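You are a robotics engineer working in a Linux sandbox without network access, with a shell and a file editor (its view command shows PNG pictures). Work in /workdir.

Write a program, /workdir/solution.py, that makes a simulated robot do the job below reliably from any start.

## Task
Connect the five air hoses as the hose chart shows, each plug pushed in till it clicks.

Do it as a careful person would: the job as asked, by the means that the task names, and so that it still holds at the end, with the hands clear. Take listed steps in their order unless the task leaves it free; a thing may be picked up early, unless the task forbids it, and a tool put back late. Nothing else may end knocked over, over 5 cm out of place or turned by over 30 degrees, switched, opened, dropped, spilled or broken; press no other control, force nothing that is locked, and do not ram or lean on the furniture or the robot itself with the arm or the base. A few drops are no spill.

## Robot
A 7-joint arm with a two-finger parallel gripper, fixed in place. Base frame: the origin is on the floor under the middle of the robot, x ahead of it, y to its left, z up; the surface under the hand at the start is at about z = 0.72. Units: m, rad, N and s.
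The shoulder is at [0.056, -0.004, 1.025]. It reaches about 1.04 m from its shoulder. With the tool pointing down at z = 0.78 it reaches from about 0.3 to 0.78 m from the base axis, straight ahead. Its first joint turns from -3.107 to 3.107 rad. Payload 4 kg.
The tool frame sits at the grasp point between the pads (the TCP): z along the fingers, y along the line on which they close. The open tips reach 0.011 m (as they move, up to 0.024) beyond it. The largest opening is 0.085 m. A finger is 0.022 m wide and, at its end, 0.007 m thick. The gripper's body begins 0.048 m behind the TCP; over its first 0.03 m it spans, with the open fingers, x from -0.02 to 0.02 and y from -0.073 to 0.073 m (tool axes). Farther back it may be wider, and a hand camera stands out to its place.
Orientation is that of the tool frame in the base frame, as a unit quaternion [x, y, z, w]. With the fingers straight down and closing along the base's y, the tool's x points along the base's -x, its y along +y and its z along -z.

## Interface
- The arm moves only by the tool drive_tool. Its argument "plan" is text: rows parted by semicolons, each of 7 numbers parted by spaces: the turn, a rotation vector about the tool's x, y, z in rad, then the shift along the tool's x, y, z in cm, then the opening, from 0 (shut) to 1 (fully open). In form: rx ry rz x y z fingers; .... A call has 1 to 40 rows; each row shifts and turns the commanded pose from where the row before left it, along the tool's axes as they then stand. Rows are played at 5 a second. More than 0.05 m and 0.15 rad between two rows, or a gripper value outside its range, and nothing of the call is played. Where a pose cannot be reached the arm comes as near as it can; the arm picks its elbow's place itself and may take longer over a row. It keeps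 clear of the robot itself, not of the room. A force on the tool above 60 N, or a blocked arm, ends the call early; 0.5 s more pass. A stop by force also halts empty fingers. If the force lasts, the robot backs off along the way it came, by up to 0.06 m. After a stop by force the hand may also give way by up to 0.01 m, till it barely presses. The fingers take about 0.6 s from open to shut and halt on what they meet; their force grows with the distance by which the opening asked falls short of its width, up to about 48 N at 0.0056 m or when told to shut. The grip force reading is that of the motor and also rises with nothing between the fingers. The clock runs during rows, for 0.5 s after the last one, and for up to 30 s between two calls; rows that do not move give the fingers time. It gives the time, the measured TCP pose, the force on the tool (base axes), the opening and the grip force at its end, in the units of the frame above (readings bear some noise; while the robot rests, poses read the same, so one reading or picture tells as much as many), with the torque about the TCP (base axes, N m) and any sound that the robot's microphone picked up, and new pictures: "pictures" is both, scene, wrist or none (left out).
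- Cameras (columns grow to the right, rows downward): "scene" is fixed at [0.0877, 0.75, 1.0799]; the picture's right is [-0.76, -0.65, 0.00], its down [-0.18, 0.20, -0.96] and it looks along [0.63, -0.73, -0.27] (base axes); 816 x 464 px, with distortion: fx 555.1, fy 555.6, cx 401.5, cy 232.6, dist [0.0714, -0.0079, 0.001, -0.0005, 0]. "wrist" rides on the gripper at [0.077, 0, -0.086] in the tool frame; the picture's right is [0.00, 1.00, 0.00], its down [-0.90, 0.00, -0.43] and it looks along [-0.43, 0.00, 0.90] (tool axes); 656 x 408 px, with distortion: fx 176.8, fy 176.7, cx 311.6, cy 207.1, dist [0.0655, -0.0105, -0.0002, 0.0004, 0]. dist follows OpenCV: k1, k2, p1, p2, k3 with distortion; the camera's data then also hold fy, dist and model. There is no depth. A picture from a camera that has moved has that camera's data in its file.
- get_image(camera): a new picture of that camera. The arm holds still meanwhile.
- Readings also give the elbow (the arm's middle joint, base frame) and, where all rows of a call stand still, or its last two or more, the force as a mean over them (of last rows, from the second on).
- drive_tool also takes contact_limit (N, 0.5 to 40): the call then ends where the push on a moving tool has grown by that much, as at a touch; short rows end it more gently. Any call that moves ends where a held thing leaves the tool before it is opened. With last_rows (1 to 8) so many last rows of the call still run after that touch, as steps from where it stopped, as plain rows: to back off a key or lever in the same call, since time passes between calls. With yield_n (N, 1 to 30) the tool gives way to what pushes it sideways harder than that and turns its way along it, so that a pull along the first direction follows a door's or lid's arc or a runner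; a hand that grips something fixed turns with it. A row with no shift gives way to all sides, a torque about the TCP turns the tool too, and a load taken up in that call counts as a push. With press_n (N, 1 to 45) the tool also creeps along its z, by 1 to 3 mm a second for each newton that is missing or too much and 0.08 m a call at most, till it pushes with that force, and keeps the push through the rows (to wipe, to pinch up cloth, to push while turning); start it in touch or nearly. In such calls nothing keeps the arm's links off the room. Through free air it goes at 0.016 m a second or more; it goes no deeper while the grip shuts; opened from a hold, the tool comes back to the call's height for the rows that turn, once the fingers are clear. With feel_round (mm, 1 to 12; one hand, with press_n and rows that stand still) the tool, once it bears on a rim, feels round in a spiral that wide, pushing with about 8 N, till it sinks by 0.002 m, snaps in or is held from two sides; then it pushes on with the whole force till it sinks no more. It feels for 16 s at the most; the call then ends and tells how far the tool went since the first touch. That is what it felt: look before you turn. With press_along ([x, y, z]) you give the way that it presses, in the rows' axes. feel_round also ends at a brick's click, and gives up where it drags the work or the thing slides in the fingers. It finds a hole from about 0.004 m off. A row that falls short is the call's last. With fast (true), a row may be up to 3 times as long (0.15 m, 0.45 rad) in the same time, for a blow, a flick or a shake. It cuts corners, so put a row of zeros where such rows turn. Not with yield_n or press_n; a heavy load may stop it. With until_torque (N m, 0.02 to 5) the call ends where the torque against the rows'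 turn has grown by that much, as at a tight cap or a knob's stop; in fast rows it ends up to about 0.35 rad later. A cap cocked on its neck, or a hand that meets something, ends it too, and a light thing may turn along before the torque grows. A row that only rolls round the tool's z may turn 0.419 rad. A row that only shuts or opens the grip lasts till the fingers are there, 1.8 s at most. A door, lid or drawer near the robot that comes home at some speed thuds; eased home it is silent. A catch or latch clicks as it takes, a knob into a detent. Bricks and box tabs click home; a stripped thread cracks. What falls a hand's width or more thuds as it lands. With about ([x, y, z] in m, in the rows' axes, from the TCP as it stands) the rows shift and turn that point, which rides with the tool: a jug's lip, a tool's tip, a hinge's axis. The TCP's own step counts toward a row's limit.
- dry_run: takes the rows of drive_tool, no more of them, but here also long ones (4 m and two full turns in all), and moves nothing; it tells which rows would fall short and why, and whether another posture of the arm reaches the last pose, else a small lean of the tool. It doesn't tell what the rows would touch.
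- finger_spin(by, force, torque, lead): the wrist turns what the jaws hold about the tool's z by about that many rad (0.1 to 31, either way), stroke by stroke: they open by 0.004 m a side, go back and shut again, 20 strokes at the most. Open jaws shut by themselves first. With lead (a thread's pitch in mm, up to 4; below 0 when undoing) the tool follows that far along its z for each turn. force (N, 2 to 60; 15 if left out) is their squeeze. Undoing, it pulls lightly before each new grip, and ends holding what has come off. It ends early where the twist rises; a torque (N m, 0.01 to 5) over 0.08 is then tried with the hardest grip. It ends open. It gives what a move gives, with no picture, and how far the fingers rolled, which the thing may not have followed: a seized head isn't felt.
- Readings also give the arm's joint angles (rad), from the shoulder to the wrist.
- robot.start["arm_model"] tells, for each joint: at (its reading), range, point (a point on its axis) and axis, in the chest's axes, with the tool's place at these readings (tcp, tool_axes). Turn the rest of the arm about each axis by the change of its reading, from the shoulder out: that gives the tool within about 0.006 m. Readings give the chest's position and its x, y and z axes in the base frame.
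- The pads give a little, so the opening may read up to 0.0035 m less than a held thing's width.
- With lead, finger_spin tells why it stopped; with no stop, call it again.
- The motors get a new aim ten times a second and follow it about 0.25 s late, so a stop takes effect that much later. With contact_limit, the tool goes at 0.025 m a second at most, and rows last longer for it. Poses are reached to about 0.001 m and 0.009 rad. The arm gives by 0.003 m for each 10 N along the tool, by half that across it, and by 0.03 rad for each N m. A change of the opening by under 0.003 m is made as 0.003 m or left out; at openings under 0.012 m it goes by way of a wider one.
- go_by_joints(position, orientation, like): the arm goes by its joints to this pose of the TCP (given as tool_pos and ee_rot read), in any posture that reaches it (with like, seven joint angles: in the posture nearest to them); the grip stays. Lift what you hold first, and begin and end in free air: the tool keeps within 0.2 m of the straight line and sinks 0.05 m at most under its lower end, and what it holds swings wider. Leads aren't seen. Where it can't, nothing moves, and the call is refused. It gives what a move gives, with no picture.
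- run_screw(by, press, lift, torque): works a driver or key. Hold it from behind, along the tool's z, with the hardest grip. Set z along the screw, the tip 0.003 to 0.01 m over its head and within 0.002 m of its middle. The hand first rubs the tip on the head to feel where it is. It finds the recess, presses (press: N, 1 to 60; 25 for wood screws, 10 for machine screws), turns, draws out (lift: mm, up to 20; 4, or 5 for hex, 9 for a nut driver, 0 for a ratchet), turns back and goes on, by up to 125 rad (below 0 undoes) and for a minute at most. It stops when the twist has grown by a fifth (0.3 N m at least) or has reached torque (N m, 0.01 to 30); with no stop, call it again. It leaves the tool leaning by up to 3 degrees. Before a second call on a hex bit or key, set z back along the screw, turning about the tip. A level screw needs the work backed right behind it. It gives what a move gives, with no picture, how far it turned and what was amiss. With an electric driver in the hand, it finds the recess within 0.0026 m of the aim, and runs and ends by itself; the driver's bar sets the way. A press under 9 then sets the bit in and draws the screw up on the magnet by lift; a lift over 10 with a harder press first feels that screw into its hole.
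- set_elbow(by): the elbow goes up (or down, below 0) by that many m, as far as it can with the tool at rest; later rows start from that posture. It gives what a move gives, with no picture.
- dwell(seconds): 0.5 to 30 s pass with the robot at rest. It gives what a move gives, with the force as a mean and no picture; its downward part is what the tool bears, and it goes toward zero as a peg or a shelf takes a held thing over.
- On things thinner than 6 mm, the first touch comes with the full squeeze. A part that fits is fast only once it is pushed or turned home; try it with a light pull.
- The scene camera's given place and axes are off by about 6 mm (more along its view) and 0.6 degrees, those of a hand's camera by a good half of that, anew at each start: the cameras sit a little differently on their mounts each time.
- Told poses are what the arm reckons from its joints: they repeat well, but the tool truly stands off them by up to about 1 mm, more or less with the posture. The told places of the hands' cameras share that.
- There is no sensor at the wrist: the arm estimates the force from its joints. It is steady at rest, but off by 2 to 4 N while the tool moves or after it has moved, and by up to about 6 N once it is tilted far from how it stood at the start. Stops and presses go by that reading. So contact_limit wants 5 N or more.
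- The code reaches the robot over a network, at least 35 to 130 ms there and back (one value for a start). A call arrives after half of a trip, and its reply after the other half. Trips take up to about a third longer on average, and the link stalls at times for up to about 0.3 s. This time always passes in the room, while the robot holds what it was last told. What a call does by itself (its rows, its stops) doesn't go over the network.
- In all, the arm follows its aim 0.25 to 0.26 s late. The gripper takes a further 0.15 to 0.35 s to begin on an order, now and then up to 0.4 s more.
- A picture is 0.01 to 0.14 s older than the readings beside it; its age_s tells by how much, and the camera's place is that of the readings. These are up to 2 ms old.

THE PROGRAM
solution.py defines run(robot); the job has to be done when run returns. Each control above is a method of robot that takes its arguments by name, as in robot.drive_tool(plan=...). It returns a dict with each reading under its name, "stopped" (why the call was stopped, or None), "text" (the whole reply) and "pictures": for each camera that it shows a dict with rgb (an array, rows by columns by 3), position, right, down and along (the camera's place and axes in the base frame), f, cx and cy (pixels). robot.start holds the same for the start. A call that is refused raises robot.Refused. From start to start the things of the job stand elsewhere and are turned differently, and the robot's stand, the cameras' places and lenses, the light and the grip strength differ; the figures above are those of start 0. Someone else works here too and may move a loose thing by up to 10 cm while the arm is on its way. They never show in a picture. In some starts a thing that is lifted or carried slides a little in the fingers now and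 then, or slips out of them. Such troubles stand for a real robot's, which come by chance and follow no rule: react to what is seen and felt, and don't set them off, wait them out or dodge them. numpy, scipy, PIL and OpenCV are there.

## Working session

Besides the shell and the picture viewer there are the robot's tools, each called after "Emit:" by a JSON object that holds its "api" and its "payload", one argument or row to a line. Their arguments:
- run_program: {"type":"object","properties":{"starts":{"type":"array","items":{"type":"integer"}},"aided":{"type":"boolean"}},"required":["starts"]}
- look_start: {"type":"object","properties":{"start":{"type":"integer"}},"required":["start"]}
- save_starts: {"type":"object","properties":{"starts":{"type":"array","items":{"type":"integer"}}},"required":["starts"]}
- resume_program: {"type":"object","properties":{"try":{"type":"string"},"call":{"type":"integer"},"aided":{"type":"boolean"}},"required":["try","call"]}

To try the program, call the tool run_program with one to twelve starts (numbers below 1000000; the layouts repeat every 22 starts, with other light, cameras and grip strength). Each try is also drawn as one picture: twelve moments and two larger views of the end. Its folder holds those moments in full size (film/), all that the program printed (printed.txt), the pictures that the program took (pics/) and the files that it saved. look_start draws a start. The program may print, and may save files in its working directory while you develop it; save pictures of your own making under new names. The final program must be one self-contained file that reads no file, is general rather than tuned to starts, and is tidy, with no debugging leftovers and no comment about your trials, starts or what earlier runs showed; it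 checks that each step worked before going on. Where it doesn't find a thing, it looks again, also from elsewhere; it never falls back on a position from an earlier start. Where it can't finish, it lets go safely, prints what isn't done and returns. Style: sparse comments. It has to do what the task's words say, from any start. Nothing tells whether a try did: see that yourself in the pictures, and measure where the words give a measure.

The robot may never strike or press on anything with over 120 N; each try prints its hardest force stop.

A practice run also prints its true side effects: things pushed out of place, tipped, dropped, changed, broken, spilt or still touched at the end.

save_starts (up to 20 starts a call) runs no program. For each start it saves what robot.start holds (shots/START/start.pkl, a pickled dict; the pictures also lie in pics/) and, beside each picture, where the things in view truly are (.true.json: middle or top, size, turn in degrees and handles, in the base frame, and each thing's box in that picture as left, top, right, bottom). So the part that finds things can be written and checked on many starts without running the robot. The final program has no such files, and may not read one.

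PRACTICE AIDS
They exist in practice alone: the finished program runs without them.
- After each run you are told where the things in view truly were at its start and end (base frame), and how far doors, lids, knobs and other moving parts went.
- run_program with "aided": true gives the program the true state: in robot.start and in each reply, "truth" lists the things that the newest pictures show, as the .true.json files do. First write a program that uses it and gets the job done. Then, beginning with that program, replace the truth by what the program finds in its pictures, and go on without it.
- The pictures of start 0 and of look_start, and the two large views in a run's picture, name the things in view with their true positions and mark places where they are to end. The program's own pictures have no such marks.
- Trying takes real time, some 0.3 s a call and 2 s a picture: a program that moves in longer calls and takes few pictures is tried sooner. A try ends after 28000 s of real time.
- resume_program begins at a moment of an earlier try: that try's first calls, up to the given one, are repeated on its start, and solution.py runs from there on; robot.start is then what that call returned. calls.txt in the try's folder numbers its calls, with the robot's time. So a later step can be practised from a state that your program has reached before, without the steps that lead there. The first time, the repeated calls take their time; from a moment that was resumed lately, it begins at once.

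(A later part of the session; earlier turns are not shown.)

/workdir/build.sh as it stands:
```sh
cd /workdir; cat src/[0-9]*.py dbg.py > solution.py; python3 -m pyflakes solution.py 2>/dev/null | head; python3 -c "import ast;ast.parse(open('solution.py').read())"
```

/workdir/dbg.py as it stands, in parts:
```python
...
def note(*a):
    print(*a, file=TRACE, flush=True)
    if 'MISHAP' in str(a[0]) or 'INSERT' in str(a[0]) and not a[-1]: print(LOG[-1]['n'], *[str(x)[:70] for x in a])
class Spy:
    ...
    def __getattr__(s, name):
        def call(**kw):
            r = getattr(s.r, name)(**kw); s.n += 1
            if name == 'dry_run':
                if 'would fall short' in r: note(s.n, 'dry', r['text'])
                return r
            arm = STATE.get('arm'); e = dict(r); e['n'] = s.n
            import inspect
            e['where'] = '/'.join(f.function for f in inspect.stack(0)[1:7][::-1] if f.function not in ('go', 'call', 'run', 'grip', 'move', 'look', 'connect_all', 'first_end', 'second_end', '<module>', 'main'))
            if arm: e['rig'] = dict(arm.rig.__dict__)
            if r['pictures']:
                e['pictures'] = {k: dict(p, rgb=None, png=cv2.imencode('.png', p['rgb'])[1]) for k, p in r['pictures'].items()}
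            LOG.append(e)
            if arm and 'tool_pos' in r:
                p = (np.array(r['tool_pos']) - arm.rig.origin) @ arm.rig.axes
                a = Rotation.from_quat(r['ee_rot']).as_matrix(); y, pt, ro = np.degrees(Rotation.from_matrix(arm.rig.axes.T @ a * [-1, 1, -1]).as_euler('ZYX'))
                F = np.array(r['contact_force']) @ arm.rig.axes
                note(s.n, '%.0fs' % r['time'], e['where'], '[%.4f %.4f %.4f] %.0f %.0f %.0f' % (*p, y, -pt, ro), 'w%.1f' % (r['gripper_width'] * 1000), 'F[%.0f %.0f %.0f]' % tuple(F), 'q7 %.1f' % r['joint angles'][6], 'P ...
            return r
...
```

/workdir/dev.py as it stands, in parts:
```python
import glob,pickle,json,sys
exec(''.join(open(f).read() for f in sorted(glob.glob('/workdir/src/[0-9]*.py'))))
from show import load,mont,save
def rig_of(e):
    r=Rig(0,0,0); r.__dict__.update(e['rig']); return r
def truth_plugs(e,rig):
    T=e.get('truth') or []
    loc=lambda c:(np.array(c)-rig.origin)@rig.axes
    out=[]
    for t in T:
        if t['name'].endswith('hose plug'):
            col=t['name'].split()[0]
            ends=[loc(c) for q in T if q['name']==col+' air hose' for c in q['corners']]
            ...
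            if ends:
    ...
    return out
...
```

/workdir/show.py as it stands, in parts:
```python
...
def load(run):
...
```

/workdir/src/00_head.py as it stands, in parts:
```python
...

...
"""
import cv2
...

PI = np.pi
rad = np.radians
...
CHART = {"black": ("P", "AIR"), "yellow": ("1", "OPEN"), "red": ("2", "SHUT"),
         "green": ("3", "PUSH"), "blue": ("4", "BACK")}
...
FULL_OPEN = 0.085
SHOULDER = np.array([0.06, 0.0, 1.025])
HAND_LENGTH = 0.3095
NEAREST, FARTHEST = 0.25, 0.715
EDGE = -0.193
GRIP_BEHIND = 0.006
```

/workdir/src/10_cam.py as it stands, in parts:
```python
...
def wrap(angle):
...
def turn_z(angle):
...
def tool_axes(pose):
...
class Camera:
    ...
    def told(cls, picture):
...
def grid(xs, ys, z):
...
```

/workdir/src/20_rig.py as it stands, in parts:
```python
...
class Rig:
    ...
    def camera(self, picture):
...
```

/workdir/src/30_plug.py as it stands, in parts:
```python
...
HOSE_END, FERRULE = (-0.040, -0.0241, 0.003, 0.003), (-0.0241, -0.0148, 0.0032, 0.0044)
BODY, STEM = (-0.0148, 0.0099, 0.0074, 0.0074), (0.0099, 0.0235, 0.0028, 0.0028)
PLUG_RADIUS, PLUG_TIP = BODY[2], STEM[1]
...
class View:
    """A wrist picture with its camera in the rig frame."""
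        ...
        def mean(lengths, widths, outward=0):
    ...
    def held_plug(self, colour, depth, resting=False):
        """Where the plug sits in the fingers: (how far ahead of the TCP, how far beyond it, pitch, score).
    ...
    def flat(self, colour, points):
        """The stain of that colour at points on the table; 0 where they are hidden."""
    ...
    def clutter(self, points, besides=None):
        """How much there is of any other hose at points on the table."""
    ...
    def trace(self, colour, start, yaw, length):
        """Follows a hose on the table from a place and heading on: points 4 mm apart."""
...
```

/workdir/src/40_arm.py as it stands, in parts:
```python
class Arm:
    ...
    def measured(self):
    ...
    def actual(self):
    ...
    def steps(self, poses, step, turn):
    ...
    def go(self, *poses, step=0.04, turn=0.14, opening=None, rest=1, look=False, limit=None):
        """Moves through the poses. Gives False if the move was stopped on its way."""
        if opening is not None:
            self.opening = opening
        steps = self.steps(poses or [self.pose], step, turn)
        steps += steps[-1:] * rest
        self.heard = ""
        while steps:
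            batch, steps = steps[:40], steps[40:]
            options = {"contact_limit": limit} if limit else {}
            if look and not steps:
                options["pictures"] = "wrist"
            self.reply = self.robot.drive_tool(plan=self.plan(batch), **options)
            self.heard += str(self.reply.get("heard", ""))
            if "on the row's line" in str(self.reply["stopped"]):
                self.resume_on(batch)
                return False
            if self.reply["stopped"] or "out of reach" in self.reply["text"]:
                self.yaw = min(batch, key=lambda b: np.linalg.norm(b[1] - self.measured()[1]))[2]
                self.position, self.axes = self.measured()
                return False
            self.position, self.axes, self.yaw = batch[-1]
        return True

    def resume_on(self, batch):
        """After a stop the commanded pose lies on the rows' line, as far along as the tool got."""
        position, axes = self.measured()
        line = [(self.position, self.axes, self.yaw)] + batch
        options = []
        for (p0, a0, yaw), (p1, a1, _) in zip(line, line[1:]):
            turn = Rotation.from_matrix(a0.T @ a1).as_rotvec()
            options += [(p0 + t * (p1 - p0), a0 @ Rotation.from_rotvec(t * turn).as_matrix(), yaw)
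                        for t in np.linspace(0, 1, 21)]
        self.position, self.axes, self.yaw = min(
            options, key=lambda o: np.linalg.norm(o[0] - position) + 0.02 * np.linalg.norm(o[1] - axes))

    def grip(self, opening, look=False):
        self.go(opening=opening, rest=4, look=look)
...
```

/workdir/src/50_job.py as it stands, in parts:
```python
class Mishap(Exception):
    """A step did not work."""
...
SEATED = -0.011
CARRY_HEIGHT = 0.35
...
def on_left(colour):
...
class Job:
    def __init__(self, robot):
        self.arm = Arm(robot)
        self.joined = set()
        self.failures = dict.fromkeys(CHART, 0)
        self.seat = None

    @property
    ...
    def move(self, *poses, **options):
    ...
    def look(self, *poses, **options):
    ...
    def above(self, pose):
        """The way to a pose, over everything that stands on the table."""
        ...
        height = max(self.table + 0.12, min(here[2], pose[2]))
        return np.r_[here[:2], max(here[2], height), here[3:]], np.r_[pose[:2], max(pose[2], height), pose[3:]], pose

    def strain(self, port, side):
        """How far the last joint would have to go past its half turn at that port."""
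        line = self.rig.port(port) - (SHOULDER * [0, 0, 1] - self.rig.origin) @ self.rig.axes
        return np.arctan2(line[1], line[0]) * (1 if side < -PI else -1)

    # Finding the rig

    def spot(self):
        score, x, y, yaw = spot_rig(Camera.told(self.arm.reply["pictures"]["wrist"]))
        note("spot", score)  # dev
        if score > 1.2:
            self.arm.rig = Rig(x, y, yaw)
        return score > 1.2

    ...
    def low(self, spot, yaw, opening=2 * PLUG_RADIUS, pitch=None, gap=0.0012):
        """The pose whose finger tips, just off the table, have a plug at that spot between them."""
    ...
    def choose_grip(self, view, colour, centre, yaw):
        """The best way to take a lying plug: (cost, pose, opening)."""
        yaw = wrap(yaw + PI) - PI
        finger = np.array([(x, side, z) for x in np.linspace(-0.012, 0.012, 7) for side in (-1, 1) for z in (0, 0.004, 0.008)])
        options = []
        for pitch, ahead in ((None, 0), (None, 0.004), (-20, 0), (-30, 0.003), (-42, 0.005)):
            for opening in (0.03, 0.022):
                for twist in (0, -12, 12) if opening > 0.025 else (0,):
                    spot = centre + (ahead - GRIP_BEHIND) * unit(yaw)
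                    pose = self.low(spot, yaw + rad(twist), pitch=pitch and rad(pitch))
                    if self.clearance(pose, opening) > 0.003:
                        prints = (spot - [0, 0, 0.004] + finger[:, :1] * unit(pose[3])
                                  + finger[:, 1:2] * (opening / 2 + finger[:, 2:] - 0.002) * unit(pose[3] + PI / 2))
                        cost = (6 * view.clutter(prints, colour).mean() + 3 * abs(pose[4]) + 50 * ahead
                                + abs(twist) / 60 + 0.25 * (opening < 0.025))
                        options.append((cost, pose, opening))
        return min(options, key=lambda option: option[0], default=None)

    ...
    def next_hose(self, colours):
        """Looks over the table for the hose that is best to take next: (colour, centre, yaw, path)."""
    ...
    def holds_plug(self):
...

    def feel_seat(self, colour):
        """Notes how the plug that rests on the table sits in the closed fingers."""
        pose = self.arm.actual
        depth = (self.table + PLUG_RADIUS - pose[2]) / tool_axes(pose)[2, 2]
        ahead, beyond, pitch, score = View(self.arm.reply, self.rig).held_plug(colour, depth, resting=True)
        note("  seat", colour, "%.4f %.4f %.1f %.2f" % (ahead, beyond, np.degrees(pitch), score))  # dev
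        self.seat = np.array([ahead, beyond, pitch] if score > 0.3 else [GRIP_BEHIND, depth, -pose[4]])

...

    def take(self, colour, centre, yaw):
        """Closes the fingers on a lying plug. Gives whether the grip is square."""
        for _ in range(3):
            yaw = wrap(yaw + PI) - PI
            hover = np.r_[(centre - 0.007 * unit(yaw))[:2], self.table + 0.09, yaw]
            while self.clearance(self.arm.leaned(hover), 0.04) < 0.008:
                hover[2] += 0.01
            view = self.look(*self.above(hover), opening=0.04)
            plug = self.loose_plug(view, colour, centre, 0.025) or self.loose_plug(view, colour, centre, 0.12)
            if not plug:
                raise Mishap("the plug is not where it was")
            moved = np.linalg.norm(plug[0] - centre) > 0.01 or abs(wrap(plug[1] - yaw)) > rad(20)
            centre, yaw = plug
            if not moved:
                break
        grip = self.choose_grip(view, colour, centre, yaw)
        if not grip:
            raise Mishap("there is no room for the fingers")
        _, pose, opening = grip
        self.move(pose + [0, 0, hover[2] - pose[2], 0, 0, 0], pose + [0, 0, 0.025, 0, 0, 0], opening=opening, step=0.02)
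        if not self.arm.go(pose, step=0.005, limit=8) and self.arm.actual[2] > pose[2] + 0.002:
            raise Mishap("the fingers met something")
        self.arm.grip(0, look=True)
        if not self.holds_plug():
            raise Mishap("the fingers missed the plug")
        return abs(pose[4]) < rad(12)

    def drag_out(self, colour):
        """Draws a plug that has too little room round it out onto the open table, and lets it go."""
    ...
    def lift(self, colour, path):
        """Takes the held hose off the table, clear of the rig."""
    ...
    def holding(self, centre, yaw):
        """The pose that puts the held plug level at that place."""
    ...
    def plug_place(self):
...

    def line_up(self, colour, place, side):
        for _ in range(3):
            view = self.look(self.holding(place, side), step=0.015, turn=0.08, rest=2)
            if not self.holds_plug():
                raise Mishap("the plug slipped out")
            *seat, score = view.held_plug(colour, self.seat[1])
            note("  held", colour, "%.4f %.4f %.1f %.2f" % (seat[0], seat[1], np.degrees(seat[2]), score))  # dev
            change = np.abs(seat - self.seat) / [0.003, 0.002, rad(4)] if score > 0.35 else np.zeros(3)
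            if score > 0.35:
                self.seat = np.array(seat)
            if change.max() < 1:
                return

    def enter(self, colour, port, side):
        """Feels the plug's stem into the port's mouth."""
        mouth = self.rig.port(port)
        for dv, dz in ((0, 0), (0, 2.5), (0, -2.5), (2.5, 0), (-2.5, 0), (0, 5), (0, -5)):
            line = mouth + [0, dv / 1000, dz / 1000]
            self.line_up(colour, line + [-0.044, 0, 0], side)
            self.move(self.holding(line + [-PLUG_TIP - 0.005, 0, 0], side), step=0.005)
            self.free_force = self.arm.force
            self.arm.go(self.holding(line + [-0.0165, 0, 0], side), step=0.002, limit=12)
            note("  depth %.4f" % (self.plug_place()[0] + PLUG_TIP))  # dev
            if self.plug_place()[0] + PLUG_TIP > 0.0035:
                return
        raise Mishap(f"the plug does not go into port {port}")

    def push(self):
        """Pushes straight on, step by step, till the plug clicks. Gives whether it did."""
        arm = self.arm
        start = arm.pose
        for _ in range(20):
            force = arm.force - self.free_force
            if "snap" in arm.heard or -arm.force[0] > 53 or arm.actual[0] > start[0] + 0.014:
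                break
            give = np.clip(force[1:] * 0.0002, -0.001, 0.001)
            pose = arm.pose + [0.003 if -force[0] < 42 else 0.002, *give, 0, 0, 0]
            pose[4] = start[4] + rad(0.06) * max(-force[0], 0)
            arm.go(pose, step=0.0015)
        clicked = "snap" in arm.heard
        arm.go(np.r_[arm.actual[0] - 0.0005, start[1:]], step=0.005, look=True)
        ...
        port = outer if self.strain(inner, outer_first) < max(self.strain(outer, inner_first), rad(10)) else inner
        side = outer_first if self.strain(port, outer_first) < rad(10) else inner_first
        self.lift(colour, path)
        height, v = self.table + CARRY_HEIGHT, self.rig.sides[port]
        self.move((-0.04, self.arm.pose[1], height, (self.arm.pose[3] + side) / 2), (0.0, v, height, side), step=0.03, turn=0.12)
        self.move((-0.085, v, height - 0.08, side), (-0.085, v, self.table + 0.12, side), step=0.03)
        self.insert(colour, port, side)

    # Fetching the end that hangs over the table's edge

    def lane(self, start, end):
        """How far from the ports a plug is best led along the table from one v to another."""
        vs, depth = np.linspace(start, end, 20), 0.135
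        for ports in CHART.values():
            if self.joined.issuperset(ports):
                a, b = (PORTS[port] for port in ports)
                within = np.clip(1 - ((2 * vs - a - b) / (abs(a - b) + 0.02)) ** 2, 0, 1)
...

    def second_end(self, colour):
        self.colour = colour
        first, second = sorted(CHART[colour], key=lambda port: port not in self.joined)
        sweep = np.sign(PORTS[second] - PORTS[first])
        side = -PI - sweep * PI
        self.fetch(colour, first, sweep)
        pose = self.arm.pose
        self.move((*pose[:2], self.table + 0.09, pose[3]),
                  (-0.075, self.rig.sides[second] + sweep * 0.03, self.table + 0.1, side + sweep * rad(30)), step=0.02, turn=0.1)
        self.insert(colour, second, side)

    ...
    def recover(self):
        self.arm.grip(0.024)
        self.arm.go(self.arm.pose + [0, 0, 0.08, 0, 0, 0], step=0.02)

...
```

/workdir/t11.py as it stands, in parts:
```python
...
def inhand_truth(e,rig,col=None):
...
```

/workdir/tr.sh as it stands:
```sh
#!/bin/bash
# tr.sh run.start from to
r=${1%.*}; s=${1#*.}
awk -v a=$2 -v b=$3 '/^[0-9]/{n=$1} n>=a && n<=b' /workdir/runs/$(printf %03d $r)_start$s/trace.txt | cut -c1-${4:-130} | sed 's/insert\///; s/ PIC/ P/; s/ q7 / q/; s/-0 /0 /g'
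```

View /workdir/v/a.png

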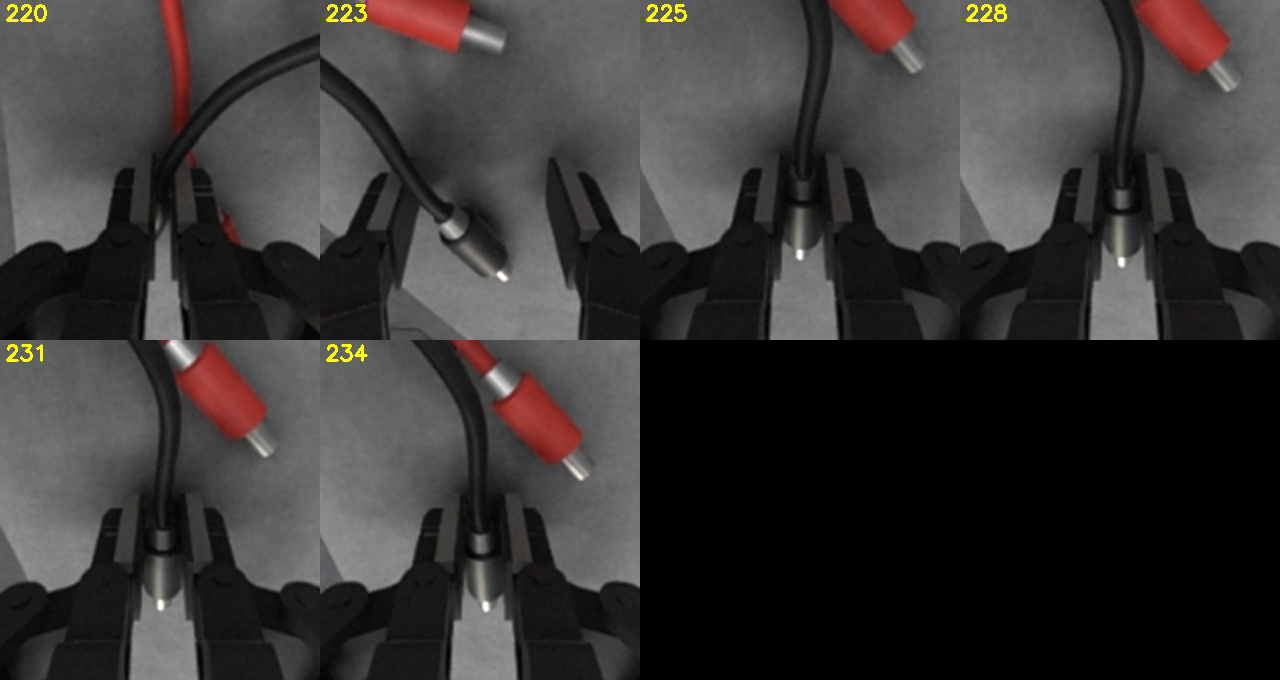

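```bash
cd /workdir && python3 - <<'EOF'
s=open('src/40_arm.py').read()
s=s.replace('''        steps += steps[-1:] * rest
        self.heard = ""
''','''        steps += steps[-1:] * rest
        far = np.linalg.norm(steps[-1][0] - self.position) > 0.012
        self.heard = ""
''')
s=s.replace('''            self.position, self.axes, self.yaw = batch[-1]
        return True
''','''            self.position, self.axes, self.yaw = batch[-1]
        if far and np.linalg.norm(self.force) < 5:
            self.catch_up()
        return True

    def catch_up(self):
        """Stops leave the commanded pose a little uncertain; in free air the readings tell it."""
        position, axes = self.measured()
        self.position = self.position + 0.4 * (position - self.position)
        self.axes = self.axes @ Rotation.from_rotvec(0.3 * Rotation.from_matrix(self.axes.T @ axes).as_rotvec()).as_matrix()

    def strongest(self):
        """The level push that the wrist's joints can bear, with the fingers pointing down."""
        bend, roll = self.reply["joint angles"][5:]
        return min(WRIST_TORQUE / HAND_LENGTH / max(abs(np.cos(roll)), abs(np.sin(roll) * np.sin(bend))), 50)
''')
open('src/40_arm.py','w').write(s)
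s=open('src/00_head.py').read()
s=s.replace("HAND_LENGTH = 0.3095\n","HAND_LENGTH = 0.3095\nWRIST_TORQUE = 9.5\n")
open('src/00_head.py','w').write(s)

s=open('src/50_job.py').read()
def swap(name, new, nxt):
    global s
    a=s.index('    def '+name+'('); b=s.index(nxt,a+10)
    s=s[:a]+new+s[b:]
swap('strain','''    def strain(self, place, yaw):
        """How far past its half turn the last joint would have to go there, were the elbow kept upright."""
        line = place + self.rig.origin @ self.rig.axes
        return abs(PI + yaw - np.arctan2(line[1], line[0])) - PI

    def route(self, colour):
        """The port to begin a hose with, and the yaw to come at it with."""
        inner, outer = CHART[colour]
        natural = 0 if on_left(colour) else -2 * PI
        other = -2 * PI - natural
        strain = self.strain(self.rig.port(inner), natural)
        if strain < max(self.strain(self.rig.port(outer), other), rad(10)):
            return outer, natural
        return inner, other

    def handy(self, place, yaw, side):
        """The yaw, by whole turns, that the wrist can take at that place and that is nearest to the side."""
        yaws = wrap(yaw + PI) - PI + 2 * PI * np.array([-1, 0, 1])
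        return min(yaws, key=lambda y: abs(y - side) + 100 * max(self.strain(place, y) - rad(12), 0))

''','    # Finding the rig')
s=s.replace('''        yaw = wrap(yaw + PI) - PI
        finger =''','''        yaw = self.handy(centre, yaw, self.route(colour)[1])
        finger =''')
s=s.replace('''            yaw = wrap(yaw + PI) - PI
            hover =''','''            yaw = self.handy(centre, yaw, self.route(colour)[1])
            hover =''')
swap('feel_seat','''    def see_seat(self, colour, depth, resting=False):
        """Looks how the plug sits in the closed fingers. Gives whether that could be told."""
        *seat, score = View(self.arm.reply, self.rig).held_plug(colour, depth, resting)
        note("  seat", colour, resting, "%.4f %.4f %.1f %.2f" % (seat[0], seat[1], np.degrees(seat[2]), score), TRUTH(self))  # dev
        if colour == "black" and self.arm.reply.get("truth"): seat, score = TRUE_SEAT(self, seat), 1  # dev
        if score > 0.45 and abs(seat[2]) < rad(30):
            self.seat = np.array(seat)
            return True
        return False

    def see_resting_seat(self, colour):
        pose = self.arm.actual
        depth = (self.table + PLUG_RADIUS - pose[2]) / tool_axes(pose)[2, 2]
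        self.seat = np.array([GRIP_BEHIND, depth, -pose[4]])
        return self.see_seat(colour, depth, resting=True)

''','    def take(')
swap('line_up','''    def line_up(self, colour, place, side):
        for _ in range(3):
            self.move(self.holding(place, side), step=0.015, turn=0.08, rest=2, look=True)
            if not self.holds_plug():
                raise Mishap("the plug slipped out")
            before = self.seat
            self.see_seat(colour, before[1])
            if (np.abs(self.seat - before) < [0.003, 0.002, rad(4)]).all():
                return

    def push(self, farthest):
        """Pushes on step by step, rocking the plug so that it does not bind. Gives whether it clicked."""
        arm = self.arm
        start, free, stalls = arm.pose, self.free_force, 0
        pose, held = start.copy(), np.array([-self.seat[0], 0, self.seat[1]])
        rocks = rad(np.array([(0, 0, 7), (0, 2.5, 0), (0, 0, 7), (2, 0, 0)]))
        for count in range(24):
            force = arm.force - free
            missed = count > 2 and self.plug_place()[0] + PLUG_TIP < 0.0035
            if "snap" in arm.heard or missed or arm.actual[0] > farthest or stalls > 4:
                break
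            if -force[0] < arm.strongest() - 3:
                pose[:3] += np.r_[0.003, np.clip(force[1:] * 0.00015, -0.001, 0.001)]
                pose[4] = start[4] + rad(0.06) * max(-force[0], 0)
            else:
                stalls += 1
            rock = rocks[stalls % 4] * (-force[0] > 11)
            poses = [pose + np.r_[0, 0, 0, way * rock] for way in (1, -1)]
            for rocked in poses:
                rocked[:3] += (tool_axes(pose) - tool_axes(rocked)) @ held
            arm.go(*poses, pose, step=0.0015, turn=0.07)
        clicked = "snap" in arm.heard
        note("  push", clicked, "F %.0f" % -force[0], "depth %.4f" % (self.plug_place()[0] + PLUG_TIP), "stalls", stalls)  # dev
        arm.go(np.r_[arm.actual[0] - 0.0005, start[1:]], step=0.005)
        return clicked

    def push_from_behind(self, port, side):
        """Pushes a plug that rests in its port by its shoulder, with the fingers round the ferrule."""
        self.seat = np.array([0.011 - BODY[0], 0.018, 0.0])
        behind = self.holding(self.rig.port(port) + [-0.022, 0, 0], side)
        self.move(behind, opening=0.022, step=0.01)
        self.arm.grip(0.0095)
        self.free_force = self.arm.force
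        self.arm.go(behind + [0.005, 0, 0, 0, 0, 0], step=0.002, limit=10)
        return self.push(SEATED + 0.003 - self.seat[0])

    def let_go(self):
        self.arm.grip(0.022)
        pose = self.arm.pose
        self.move(pose + [-0.003, 0, 0.04, 0, 0, 0], np.r_[pose[:4] + [-0.015, 0, 0.085, 0], 0, 0], step=0.02, look=True)

    def insert(self, colour, port, side):
        mouth = self.rig.port(port)
        self.move(self.holding(mouth + [-0.055, 0, 0.03], side), step=0.025, turn=0.1)
        for dv, dz in ((0, 0), (0, 2.5), (0, -2.5), (0, 5), (0, -5), (2.5, 0), (-2.5, 0), (0, 0)):
            line = mouth + [0, dv / 1000, dz / 1000]
            self.line_up(colour, line + [-0.044, 0, 0], side)
            self.move(self.holding(line + [-PLUG_TIP - 0.005, 0, 0], side), step=0.005)
            self.free_force = self.arm.force
            self.arm.go(self.holding(line + [-0.0165, 0, 0], side), step=0.002, limit=12)
            clicked = self.push(-0.0115)
            if not clicked and self.plug_place()[0] + PLUG_TIP > 0.005:
                self.arm.grip(0.022)
                clicked = self.push_from_behind(port, side)
                note("  INSERT from behind", colour, port, clicked, False)  # dev
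                break
            if clicked:
                break
        self.let_go()
        note("  INSERT", colour, port, clicked)  # dev
        if not clicked:
            raise Mishap(f"the plug did not click into port {port}")
        self.joined.add(port)

    def first_end(self, colours):
        colour, centre, yaw, path = self.next_hose(colours)
        self.colour = colour
        if not self.take(colour, centre, yaw):
            return self.drag_out(colour)
        if self.see_resting_seat(colour) and not 0.002 < self.seat[0] < 0.014:
            raise Mishap("the plug is not well between the fingers")
        port, side = self.route(colour)
        pose, height, v = self.arm.pose, self.table + CARRY_HEIGHT, self.rig.sides[port]
        if abs(pose[3] - side) < rad(70) and pose[0] < -0.03:
            self.move((*pose[:2], self.table + 0.045, pose[3]), (-0.06, pose[1], self.table + 0.1, pose[3]), step=0.02)
        else:
            self.lift(colour, path)
            self.move((-0.04, self.arm.pose[1], height, (pose[3] + side) / 2), (0.0, v, height, side), step=0.03, turn=0.12)
            self.move((-0.085, v, height - 0.08, side), (-0.085, v, self.table + 0.12, side), step=0.03)
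        self.insert(colour, port, side)

''','    # Fetching the end')
swap('fetch','''    def pinch_hose(self, colour, port):
        """Pinches a hose about half way from the port that it is plugged into. Gives the length up to there."""
        tail = self.rig.port(port) + [SEATED + FERRULE[0], 0, 0]
        view = self.look(*self.above((-0.16, tail[1], self.table + 0.15, -PI)), opening=FULL_OPEN)
        ray = tail - view.camera.position
        path = view.trace(colour, view.camera.position + ray * (self.table + 0.004 - view.camera.position[2]) / ray[2], PI, 0.2)
        lengths = np.r_[0, np.cumsum(np.linalg.norm(np.diff(path, axis=0), axis=1))] + tail[0] - path[0, 0]
        options = []
        for k in np.flatnonzero((lengths > 0.115) & (lengths < 0.155) & (np.minimum.accumulate(path[:, 0]) > EDGE + 0.014)):
            along = path[k + 2] - path[k - 3]
            yaw = np.arctan2(along[1], along[0])
            patch = path[k] + grid(np.linspace(-0.012, 0.012, 7), np.linspace(-0.024, 0.024, 17), 0) @ turn_z(yaw).T
            seen = view.flat(colour, path[k - 3:k + 3]).mean()
            options.append((10 * view.clutter(patch, colour).mean() + 10 * abs(lengths[k] - 0.14) - seen, seen, k, yaw))
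        _, seen, k, yaw = min(options, default=(0, 0, 0, 0))
        note("  hose", path[k].round(3), round(np.degrees(yaw)), round(seen, 2), round(lengths[k], 3))  # dev
        if seen < 0.3:
            raise Mishap(f"the {colour} hose was not found")
        pinch = self.low(path[k], self.handy(path[k], yaw, -PI), gap=0.0025)
        self.move(pinch + [0, 0, 0.05, 0, 0, 0], pinch + [0, 0, 0.03, 0, 0, 0], opening=0.034, step=0.025)
        self.arm.go(pinch, step=0.005, limit=8)
        if not 0.003 < self.arm.grip(0) < 0.008:
            raise Mishap("the fingers missed the hose")
        return lengths[k]

    def fetch(self, colour, port, sweep):
        """Swings a hose's free end onto the table and runs the fingers along it to the plug."""
        arm, v = self.arm, self.rig.sides[port]

        def station(aside, degrees, inward=0.0, **options):
            return self.low(np.array([lane + inward, v + sweep * aside]), -PI - sweep * rad(degrees), **options)

        length = self.pinch_hose(colour, port)
        lane = max(self.lane(v + sweep * 0.07, v + sweep * 0.21), -0.035 - 0.84 * length)
        aside = np.sqrt((0.885 * length) ** 2 - (lane + 0.035) ** 2)
        pose, up = arm.pose, np.array([0, 0, 1, 0, 0, 0])
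        raised = 0.88 * pose[:2] + 0.12 * np.array([-0.035, v])
        self.move((*raised, self.table + 0.11, pose[3]), station(aside - 0.015, 100) + 0.075 * up, step=0.02)
        self.move(station(aside, 100) + 0.013 * up, step=0.015)
        arm.go(station(aside, 95, gap=0.0015), step=0.004, limit=8, look=True)
        if arm.reply["gripper_width"] < 0.003:
            raise Mishap("the hose slipped out")
        arm.grip(0.016)
        self.move(station(aside + 0.025, 80, gap=0.0015), step=0.008)
        before, aside = aside + 0.04, 0.15
        natural = 97 + 370 * (lane + 0.135)
        for _ in range(7):
            # With the fingers askew, the plug's shoulder cannot catch on them.
            self.move(*(station(s, 55, 0.006, opening=0.046, gap=0.002) for s in (before, aside)),
                      opening=0.046, step=0.008, turn=0.1, look=True)
            self.move(station(aside, natural), opening=0.03, step=0.004)
            width = arm.grip(0, look=True)
            if not 0.003 < width < 0.0165:
                break
            ahead = 0.031 if width < 0.0055 else 0.027
            if self.holds_plug():
                self.see_resting_seat(colour)
                ahead = self.seat[0]
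                if ahead < 0.0145:
                    if ahead > -0.003:
                        return
                    break
            before, aside = aside, aside + ahead - 0.009
        raise Mishap("the plug got away")

''','    def second_end(')
s=s.replace("self.arm.go(self.arm.pose + [0, 0, 0.08, 0, 0, 0], step=0.02)","self.arm.go(self.arm.pose + [0, 0, 0.04, 0, 0, 0], self.arm.pose[:4] + [0, 0, 0.08, 0], step=0.02)")
s=s.replace('''        self.move((*pose[:2], self.table + 0.09, pose[3]),
                  (-0.075''','''        self.move((*pose[:2], self.table + 0.07, pose[3]), step=0.02, look=True)
        self.see_seat(colour, self.seat[1])
        self.move((*pose[:2], self.table + 0.09, pose[3]),
                  (-0.075''')
s=s.replace("        self.seat = None\n","        self.seat = self.free_force = self.colour = None\n")
open('src/50_job.py','w').write(s)
s=open('dbg.py').read()
s+='''
def _true(job):
    e = job.arm.reply; rig = job.rig
    loc = lambda c: (np.array(c) - rig.origin) @ rig.axes
    p = loc(e['tool_pos']); R = rig.axes.T @ Rotation.from_quat(e['ee_rot']).as_matrix()
    T = [t for t in e.get('truth') or [] if t['name'].endswith('hose plug') and np.linalg.norm(loc(t['centre']) - p - 0.018 * R[:, 2]) < 0.03]
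    if not T: return None
    t = min(T, key=lambda t: np.linalg.norm(loc(t['centre']) - p - 0.018 * R[:, 2])); c = (loc(t['centre']) - p) @ R
    return -c[0], c[2], rad(t['tilt'] - 90) - job.arm.actual[4]
def TRUTH(job):
    t = _true(job)
    return 'T %.4f %.4f %.0f' % (t[0], t[1], np.degrees(t[2])) if t else ''
def TRUE_SEAT(job, seat):
    return list(_true(job) or seat)
'''
s=s.replace("'<module>', 'main'","'<module>', 'main', '_run_code'")
open('dbg.py','w').write(s)
EOF
sh build.sh; cat > t12.py <<'EOF'
from dev import *
from t11 import inhand_truth
for run in ('10.0','10.14'):
    L=load(run)
    for n,e in L.items():
        if e['pictures'] and e['where'].endswith('line_up') and n%3==0:
            rig=rig_of(e);t=inhand_truth(e,rig)
            if t and t[0]!='black':
                a=Rotation.from_quat(e['ee_rot']).as_matrix();pt=-np.degrees(Rotation.from_matrix(rig.axes.T@a*[-1,1,-1]).as_euler('ZYX'))[1]
                h=View(e,rig).held_plug(t[0],t[2]);print(t[0],round(np.degrees(h[2])+pt),t[3]-90,end=' | ')
EOF
python3 t12.py
```

```text
yellow 1 0 | yellow 1 -1 | yellow -1 -2 | yellow 0 -2 | yellow -1 -2 | yellow -1 -3 | yellow -2 -3 | red 1 -1 | red 0 -7 | blue 3 0 | green 2 -1 | red 1 -1 | blue -1 -2 | green -1 -2 | 
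```

Emit:
{"api": "run_program", "payload": {
  "starts": [1,6,10,13,17,20],
  "aided": true
}}

```text
start 1: the program ran to its end; ended at 710 s after 295 calls; force stops 0; side effects: none; picture: runs/013_start1/film.png
truly, at the start (base frame, m): black air hose middle [0.112, 0.637, 0.724]; black hose plug middle [0.016, 0.538, 0.727], turned -44.0 degrees; black hose plug middle [0.206, 0.739, 0.727], turned 137.0 degrees; yellow air hose middle [0.225, 0.601, 0.73]; yellow hose plug middle [0.122, 0.494, 0.728], turned -59.0 degrees; yellow hose plug middle [0.32, 0.716, 0.728], turned 146.0 degrees; red air hose middle [0.134, 0.507, 0.727]; red hose plug middle [0.206, 0.379, 0.728], turned -162.0 degrees; red hose plug middle [0.031, 0.611, 0.728], turned 47.0 degrees; green air hose middle [0.735, 0.177, 0.724]; green hose plug middle [0.643, 0.073, 0.727], turned -42.0 degrees; green hose plug middle [0.826, 0.281, 0.727], turned 139.0 degrees; blue air hose middle [0.69, 0.118, 0.729]; blue hose plug middle [0.57, 0.047, 0.727], turned 122.0 degrees; blue hose plug middle [0.81, 0.187, 0.727], turned -62.0 degrees
truly, at the end (base frame, m): black air hose middle [0.312, 0.324, 0.762]; black hose plug middle [0.321, 0.417, 0.76], turned 136.0 degrees; black hose plug middle [0.41, 0.328, 0.76], turned 135.0 degrees; yellow air hose middle [0.246, 0.401, 0.756]; yellow hose plug middle [0.228, 0.511, 0.76], turned 136.0 degrees; yellow hose plug middle [0.359, 0.38, 0.76], turned 134.0 degrees; red air hose middle [0.28, 0.356, 0.757]; red hose plug middle [0.384, 0.354, 0.76], turned -47.0 degrees; red hose plug middle [0.271, 0.468, 0.76], turned -43.0 degrees; green air hose middle [0.409, 0.222, 0.76]; green hose plug middle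 [0.499, 0.24, 0.76], turned 135.0 degrees; green hose plug middle [0.436, 0.302, 0.76], turned 137.0 degrees; blue air hose middle [0.451, 0.182, 0.761]; blue hose plug middle [0.544, 0.195, 0.76], turned -47.0 degrees; blue hose plug middle [0.461, 0.277, 0.76], turned -44.0 degrees
truly, parts that move: card tray right inner wall turns from 90 (shut) to 0 (open) degrees: 0 at the start, 0 to 0 on the way, 0 at the end; card tray right wall top turns from 90 (shut) to 0 (open) degrees: 0 at the start, 0 to 0 on the way, 0 at the end; card tray right front ear turns from 90 (shut) to 0 (open) degrees: 0 at the start, 0 to 0 on the way, 0 at the end
21   MISHAP yellow the plug is not well between the fingers

start 6: the program ran to its end; ended at 690 s after 287 calls; force stops 0; side effects: none; picture: runs/013_start6/film.png
truly, at the start (base frame, m): black air hose middle [0.532, 0.24, 0.727]; black hose plug middle [0.408, 0.299, 0.728], turned -120.0 degrees; black hose plug middle [0.665, 0.203, 0.728], turned 80.0 degrees; yellow air hose middle [0.452, 0.159, 0.724]; yellow hose plug middle [0.305, 0.145, 0.727], turned -85.0 degrees; yellow hose plug middle [0.6, 0.173, 0.727], turned 95.0 degrees; red air hose middle [0.455, 0.247, 0.724]; red hose plug middle [0.308, 0.225, 0.727], turned -81.0 degrees; red hose plug middle [0.602, 0.269, 0.727], turned 98.0 degrees; green air hose middle [0.465, -0.439, 0.727]; green hose plug middle [0.336, -0.491, 0.728], turned -68.0 degrees; green hose plug middle [0.593, -0.386, 0.728], turned 112.0 degrees; blue air hose middle [0.476, -0.446, 0.724]; blue hose plug middle [0.34, -0.417, 0.727], turned -101.0 degrees; blue hose plug middle [0.612, -0.471, 0.727], turned 79.0 degrees; hose chart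 middle [0.656, -0.136, 0.853], turned -87.0 degrees
truly, at the end (base frame, m): black air hose middle [0.35, -0.092, 0.763]; black hose plug middle [0.422, -0.157, 0.76], turned -92.0 degrees; black hose plug middle [0.422, -0.032, 0.76], turned 90.0 degrees; yellow air hose middle [0.357, 0.01, 0.752]; yellow hose plug middle [0.421, 0.1, 0.76], turned 91.0 degrees; yellow hose plug middle [0.422, -0.086, 0.76], turned 89.0 degrees; red air hose middle [0.35, -0.036, 0.759]; red hose plug middle [0.422, -0.122, 0.76], turned 89.0 degrees; red hose plug middle [0.422, 0.04, 0.76], turned 91.0 degrees; green air hose middle [0.345, -0.238, 0.765]; green hose plug middle [0.422, -0.283, 0.76], turned -90.0 degrees; green hose plug middle [0.421, -0.194, 0.76], turned -90.0 degrees; blue air hose middle [0.349, -0.284, 0.757]; blue hose plug middle [0.422, -0.347, 0.76], turned 89.0 degrees; blue hose plug middle [0.422, -0.23, 0.76], turned 91.0 degrees; hose chart middle [0.656, -0.136, 0.853], turned -87.0 degrees
truly, parts that move: card tray right inner wall turns from 90 (shut) to 0 (open) degrees: 0 at the start, 0 to 0 on the way, 0 at the end; card tray right front ear turns from 90 (shut) to 0 (open) degrees: 0 at the start, 0 to 0 on the way, 0 at the end

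start 10: the program ran to its end; ended at 701 s after 286 calls; force stops 0; side effects: none; picture: runs/013_start10/film.png
truly, at the start (base frame, m): black air hose middle [0.432, 0.319, 0.724]; black hose plug middle [0.293, 0.324, 0.727], turned -92.0 degrees; black hose plug middle [0.57, 0.315, 0.727], turned 88.0 degrees; yellow air hose middle [0.553, 0.242, 0.724]; yellow hose plug middle [0.415, 0.189, 0.727], turned -70.0 degrees; yellow hose plug middle [0.692, 0.294, 0.727], turned 110.0 degrees; red air hose middle [0.579, 0.206, 0.728]; red hose plug middle [0.436, 0.249, 0.728], turned 73.0 degrees; red hose plug middle [0.723, 0.168, 0.727], turned -106.0 degrees; green air hose middle [0.508, -0.461, 0.724]; green hose plug middle [0.369, -0.46, 0.727], turned -90.0 degrees; green hose plug middle [0.646, -0.461, 0.727], turned 90.0 degrees; blue air hose middle [0.454, -0.391, 0.724]; blue hose plug middle [0.315, -0.393, 0.727], turned -89.0 degrees; blue hose plug middle [0.592, -0.386, 0.727], turned 91.0 degrees; hose chart middle [0.766, -0.178, 0.853], turned -88.0 degrees
truly, at the end (base frame, m): black air hose middle [0.349, -0.043, 0.757]; black hose plug middle [0.422, -0.108, 0.76], turned 90.0 degrees; black hose plug middle [0.421, 0.018, 0.76], turned 91.0 degrees; yellow air hose middle [0.357, 0.06, 0.761]; yellow hose plug middle [0.422, 0.15, 0.76], turned 91.0 degrees; yellow hose plug middle [0.422, -0.036, 0.76], turned 89.0 degrees; red air hose middle [0.349, 0.01, 0.757]; red hose plug middle [0.422, 0.09, 0.76], turned -90.0 degrees; red hose plug middle [0.421, -0.071, 0.76], turned 88.0 degrees; green air hose middle [0.346, -0.181, 0.757]; green hose plug middle [0.422, -0.233, 0.76], turned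 90.0 degrees; green hose plug middle [0.422, -0.144, 0.76], turned 91.0 degrees; blue air hose middle [0.348, -0.234, 0.757]; blue hose plug middle [0.422, -0.297, 0.76], turned 89.0 degrees; blue hose plug middle [0.421, -0.18, 0.76], turned 90.0 degrees
truly, parts that move: card tray right inner wall turns from 90 (shut) to 0 (open) degrees: 0 at the start, 0 to 0 on the way, 0 at the end

start 13: the program ran to its end; ended at 692 s after 286 calls; force stops 0; side effects: none; picture: runs/013_start13/film.png
truly, at the start (base frame, m): black air hose middle [0.259, 0.583, 0.727]; black hose plug middle [0.13, 0.535, 0.727], turned -72.0 degrees; black hose plug middle [0.382, 0.647, 0.728], turned 120.0 degrees; yellow air hose middle [0.363, 0.555, 0.724]; yellow hose plug middle [0.251, 0.459, 0.727], turned -52.0 degrees; yellow hose plug middle [0.47, 0.659, 0.727], turned 137.0 degrees; red air hose middle [0.229, 0.553, 0.724]; red hose plug middle [0.149, 0.428, 0.727], turned -34.0 degrees; red hose plug middle [0.312, 0.675, 0.727], turned 144.0 degrees; green air hose middle [0.741, 0.052, 0.724]; green hose plug middle [0.643, -0.046, 0.727], turned -45.0 degrees; green hose plug middle [0.838, 0.151, 0.727], turned 135.0 degrees; blue air hose middle [0.739, 0.114, 0.724]; blue hose plug middle [0.638, 0.018, 0.727], turned -46.0 degrees
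truly, at the end (base frame, m): black air hose middle [0.348, 0.217, 0.759]; black hose plug middle [0.444, 0.222, 0.76], turned -47.0 degrees; black hose plug middle [0.357, 0.311, 0.76], turned 137.0 degrees; yellow air hose middle [0.282, 0.295, 0.764]; yellow hose plug middle [0.263, 0.404, 0.76], turned 136.0 degrees; yellow hose plug middle [0.395, 0.273, 0.76], turned 133.0 degrees; red air hose middle [0.31, 0.256, 0.753]; red hose plug middle [0.42, 0.248, 0.76], turned 135.0 degrees; red hose plug middle [0.306, 0.362, 0.76], turned 136.0 degrees; green air hose middle [0.443, 0.117, 0.757]; green hose plug middle [0.534, 0.133, 0.76], turned 135.0 degrees; green hose plug middle [0.471, 0.197, 0.76], turned 135.0 degrees; blue air hose middle [0.482, 0.08, 0.757]; blue hose plug middle [0.578, 0.088, 0.76], turned 134.0 degrees; blue hose plug middle [0.496, 0.171, 0.76], turned 134.0 degrees; hose chart middle [0.613, 0.377, 0.853], turned -41.0 degrees
truly, parts that move: card tray right inner wall turns from 90 (shut) to 0 (open) degrees: 0 at the start, 0 to 0 on the way, 0 at the end; card tray right wall top turns from 90 (shut) to 0 (open) degrees: 0 at the start, 0 to 0 on the way, 0 at the end

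start 17: the program ran to its end; ended at 630 s after 261 calls; force stops 1, the hardest at 60 N; side effects: none; picture: runs/013_start17/film.png
truly, at the start (base frame, m): black air hose middle [0.218, 0.604, 0.726]; black hose plug middle [0.113, 0.516, 0.728], turned -56.0 degrees; black hose plug middle [0.31, 0.707, 0.727], turned 142.0 degrees; yellow air hose middle [0.165, 0.547, 0.726]; yellow hose plug middle [0.045, 0.46, 0.727], turned -51.0 degrees; yellow hose plug middle [0.291, 0.626, 0.728], turned 122.0 degrees; red air hose middle [0.115, 0.584, 0.724]; red hose plug middle [0.001, 0.489, 0.727], turned -50.0 degrees; red hose plug middle [0.229, 0.68, 0.727], turned 130.0 degrees; green air hose middle [0.652, 0.195, 0.732]; green hose plug middle [0.525, 0.14, 0.727], turned 110.0 degrees; green hose plug middle [0.779, 0.251, 0.727], turned -62.0 degrees; blue air hose middle [0.581, 0.101, 0.724]; blue hose plug middle [0.491, -0.004, 0.727], turned -42.0 degrees; blue hose plug middle [0.663, 0.212, 0.727], turned 144.0 degrees; hose chart middle [0.535, 0.538, 0.853], turned -27.0 degrees
truly, at the end (base frame, m): black air hose middle [0.276, 0.289, 0.763]; black hose plug middle [0.286, 0.382, 0.76], turned 136.0 degrees; black hose plug middle [0.374, 0.292, 0.76], turned 135.0 degrees; yellow air hose middle [0.21, 0.365, 0.755]; yellow hose plug middle [0.192, 0.475, 0.76], turned 136.0 degrees; yellow hose plug middle [0.324, 0.344, 0.76], turned 134.0 degrees; red air hose middle [0.238, 0.326, 0.756]; red hose plug middle [0.235, 0.433, 0.76], turned 136.0 degrees; red hose plug middle [0.349, 0.318, 0.76], turned 134.0 degrees; green air hose middle [0.645, 0.19, 0.728]; green hose plug middle [0.517, 0.136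, 0.728], turned 110.0 degrees; green hose plug middle [0.773, 0.245, 0.728], turned -65.0 degrees; blue air hose middle [0.412, 0.152, 0.758]; blue hose plug middle [0.508, 0.159, 0.76], turned 133.0 degrees; blue hose plug middle [0.426, 0.242, 0.76], turned 135.0 degrees; hose chart middle [0.535, 0.538, 0.853], turned -27.0 degrees
truly, parts that move: card tray right inner wall turns from 90 (shut) to 0 (open) degrees: 0 at the start, 0 to 0 on the way, 0 at the end; card tray right wall top turns from 90 (shut) to 0 (open) degrees: 0 at the start, 0 to 0 on the way, 0 at the end; card tray right front ear turns from 90 (shut) to 0 (open) degrees: 0 at the start, 0 to 0 on the way, 0 at the end; card tray right outer wall turns from 90 (shut) to 0 (open) degrees: 0 at the start, 0 to 0 on the way, 0 at the end
234   MISHAP green the fingers met something
241   MISHAP green the fingers met something
248   MISHAP green the fingers met something
255   MISHAP green the fingers met something

start 20: the program ran to its end; ended at 694 s after 272 calls; force stops 0; side effects: none; picture: runs/013_start20/film.png
truly, at the start (base frame, m): black air hose middle [0.507, 0.413, 0.724]; black hose plug middle [0.369, 0.427, 0.727], turned -95.0 degrees; black hose plug middle [0.645, 0.402, 0.727], turned 85.0 degrees; yellow air hose middle [0.491, 0.28, 0.724]; yellow hose plug middle [0.346, 0.312, 0.727], turned -102.0 degrees; yellow hose plug middle [0.634, 0.24, 0.727], turned 73.0 degrees; red air hose middle [0.52, 0.366, 0.724]; red hose plug middle [0.371, 0.372, 0.727], turned -92.0 degrees; red hose plug middle [0.668, 0.361, 0.727], turned 88.0 degrees; green air hose middle [0.487, -0.343, 0.724]; green hose plug middle [0.349, -0.344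, 0.727], turned -90.0 degrees; green hose plug middle [0.626, -0.342, 0.727], turned 90.0 degrees; blue air hose middle [0.435, -0.184, 0.724]; blue hose plug middle [0.299, -0.214, 0.727], turned -73.0 degrees; blue hose plug middle [0.572, -0.174, 0.727], turned 89.0 degrees
truly, at the end (base frame, m): black air hose middle [0.35, 0.058, 0.764]; black hose plug middle [0.422, 0.118, 0.76], turned 91.0 degrees; black hose plug middle [0.422, -0.008, 0.76], turned 90.0 degrees; yellow air hose middle [0.357, 0.161, 0.753]; yellow hose plug middle [0.422, 0.25, 0.76], turned 91.0 degrees; yellow hose plug middle [0.422, 0.065, 0.76], turned 89.0 degrees; red air hose middle [0.349, 0.114, 0.758]; red hose plug middle [0.421, 0.19, 0.76], turned 91.0 degrees; red hose plug middle [0.422, 0.028, 0.76], turned 89.0 degrees; green air hose middle [0.39, -0.329, 0.724]; green hose plug middle [0.385, -0.191, 0.728], turned -176.0 degrees; green hose plug middle [0.385, -0.467, 0.728], turned -5.0 degrees; blue air hose middle [0.409, -0.341, 0.724]; blue hose plug middle [0.403, -0.202, 0.728], turned -176.0 degrees; blue hose plug middle [0.415, -0.479, 0.727], turned 2.0 degrees
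truly, parts that move: card tray right inner wall turns from 90 (shut) to 0 (open) degrees: 0 at the start, 0 to 0 on the way, 0 at the end
191   MISHAP blue a pose is out of reach
201   MISHAP green a pose is out of reach
213   MISHAP blue a pose is out of reach
223   MISHAP blue a pose is out of reach
233   MISHAP blue a pose is out of reach
244   MISHAP green the fingers met something
255   MISHAP green the fingers met something
266   MISHAP green the fingers met something
```

```bash
cd /workdir && ./tr.sh 13.17 228 236 170; grep -h "stops so far" runs/013_start17/trace.txt | head -1 | cut -c1-200; ./tr.sh 13.20 180 192 260 | grep -v "^18[0-3]"; grep -h "push " runs/013*/trace.txt | grep -v "^[0-9]" | awk '{printf "%s/%s/%s ",substr($2,1,1),$4,$8}'
```

```text
228 549s let_go [-0.0198 -0.0720 0.7779] 0 -3 0 w22.8 F[0 1 -0] q-2.4 
229 551s let_go [-0.0354 -0.0723 0.8644] 0 0 0 w22.8 F[-2 -2 -1] q-2.5 P
  INSERT blue 4 True
230 558s next_hose [-0.0198 -0.2900 0.9798] 180 0 0 w85.3 F[-2 -2 1] q0.6 P
231 559s next_hose [-0.0905 -0.2894 0.8702] 180 0 0 w85.3 F[-2 0 -0] q0.7 P
  plugs green [([-0.02, -0.211], 155, 0.98)]
  cost green 0.71 covered 0 grip 2.21
232 562s take [-0.0138 -0.2135 0.8205] 155 0 0 w39.6 F[0 -2 0] q0.1 P
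  plugs green [([-0.021, -0.211], 155, 0.98)]
233 566s take [-0.0269 -0.2118 0.7802] 167 -31 0 w30.4 F[1 -2 13] q0.5 
234 567s take [-0.0305 -0.2152 0.7695] 167 -30 0 w30.4 F[-4 -2 2] q0.5  stopped in row 4: the force on the tool changed by as much as was asked; the c
  MISHAP green the fingers met something
235 569s recover [-0.0305 -0.2164 0.7696] 167 -30 0 w24.4 F[-4 -4 2] q0.5 
236 571s recover [-0.0297 -0.2131 0.8487] 167 0 0 w24.4 F[0 0 -0] q0.3 
248 600s take [-0.0281 -0.2107 0.7837] 167 -31 -1 w30.8 F[-2 -1 3] q7 0.4  stops so far: 1, the hardest at 60 N stopped in row 1: the force on the tool passed its limit at 60 N (the readings
  INSERT black P True
  plugs blue [([-0.133, -0.206], -163, 0.98)]
  cost blue -1.5 covered 0 grip 0.0
  plugs green [([-0.084, -0.336], -179, 0.98)]
  cost green 0.6 covered 0 grip 0.0
  plugs blue [([-0.134, -0.206], -163, 0.97)]
184 454s take [-0.1281 -0.2042 0.7707] -163 0 0 w29.6 F[1 0 0] q-0.8 
185 456s take [-0.1277 -0.2046 0.7454] -163 0 0 w29.6 F[1 1 0] q-0.8 
186 458s take [-0.1277 -0.2046 0.7455] -163 0 0 w14.8 F[1 1 0] q-0.8 P
  seat blue True 0.0063 0.0184 -0.3 0.92 T 0.0058 0.0185 0
187 459s lift [-0.1278 -0.2042 0.7577] -163 0 0 w14.8 F[1 0 -0] q-0.8 
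188 467s lift [-0.2986 -0.2248 0.7615] 180 0 -1 w14.8 F[1 0 -0] q-0.3 
189 470s lift [-0.2189 -0.2745 0.8909] 180 0 0 w14.8 F[2 0 -0] q-0.9 
190 472s lift [-0.0401 -0.2748 1.0711] 180 0 0 w14.8 F[1 0 -0] q-1.7 P
191 476s  [-0.0364 -0.2658 1.0708] 89 0 0 w14.8 F[2 1 0] q-3.1  out of reach, approached as far as the arm can: row 14 (row 14: joint 6, 7 at its end (1 is at the shoulder)
  MISHAP blue a pose is out of reach
192 478s recover [-0.0364 -0.2659 1.0709] 89 0 0 w23.7 F[2 1 1] q-3.1  heard: thud, thud
T/17/0 T/14/0 T/18/0 T/19/0 T/15/0 T/9/0 T/19/0 T/17/0 T/19/0 T/13/0 T/13/0 T/16/0 T/15/0 T/19/0 T/16/0 T/19/0 T/21/0 T/17/0 T/21/0 T/16/0 T/18/0 T/19/0 T/13/0 T/11/0 T/20/0 T/18/0 T/15/0 T/20/0 T/15/0 T/19/0 T/12/0 T/18/0 T/21/0 T/20/0 T/12/0 T/15/0 T/20/0 T/19/0 T/20/0 T/15/0 T/17/0 T/20/0 T/16/0 T/18/0 T/18/0 T/16/0 T/20/0 T/17/0 T/15/0 T/21/0 T/22/0 T/20/0 T/22/0 T/28/0 
```

```bash
cd /workdir && ./tr.sh 13.20 199 202 200; ./tr.sh 13.20 240 244 150;  python3 show.py 13.17 3 h230 h232 13.20 h184 h186 h240 h242 2>&1 | tail -1; grep " PIC" runs/013_start20/trace.txt | awk '$1>=180{print $1,$3}' | head -12 | tr '\n' ';'; grep " PIC" runs/013_start17/trace.txt | awk '$1>=225{print $1,$3}' | head -5 | tr '\n' ';'
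```

```text
199 494s take [-0.0785 -0.3376 0.7453] -178 0 0 w14.8 F[2 1 0] q-1.2 P
  seat green True 0.0064 0.0183 0.0 0.91 T 0.0057 0.0183 -0
200 498s lift [-0.0396 -0.3366 1.0710] -178 0 0 w14.8 F[1 0 -1] q-1.7 P heard: thud
201 501s  [-0.0393 -0.3316 1.0699] 89 0 0 w14.8 F[2 0 0] q-3.1  out of reach, approached as far as the arm can: row 15 (row 15: joint 6, 7 at its end (1 is at the shoulder)
  MISHAP green a pose is out of reach
202 503s recover [-0.0394 -0.3316 1.0700] 89 0 0 w23.7 F[2 0 0] q-3.1  heard: thud, thud
240 611s next_hose [-0.0200 -0.3917 0.9800] 180 0 0 w85.3 F[1 0 0] q-1.6 P
241 612s next_hose [-0.0900 -0.3910 0.8695] 180 0 0 w85.3 F[2 0 -0] q-1.4 P
  plugs green [([-0.047, -0.46], -95, 0.9)]
  cost green 1.71 covered 0 grip 0.21
242 618s take [-0.0459 -0.4524 0.8099] -95 0 0 w40.0 F[2 1 -0] q-0.1 P
  plugs green [([-0.048, -0.459], -95, 0.89)]
243 620s take [-0.0465 -0.4533 0.7705] -95 0 0 w29.9 F[2 0 0] q-0.1 
244 622s take [-0.0469 -0.4542 0.7517] -95 0 0 w29.9 F[2 1 0] q-0.1  stopped in row 7: the force on the tool changed by as much as was asked; the c
  MISHAP green the fingers met something
KeyError: 'wrist'
180 insert/let_go;181 next_hose;182 next_hose;183 take;186 take;190 lift;194 next_hose;195 next_hose;196 take;199 take;200 lift;204 next_hose;229 insert/let_go;230 next_hose;231 next_hose;232 take;237 next_hose;
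```

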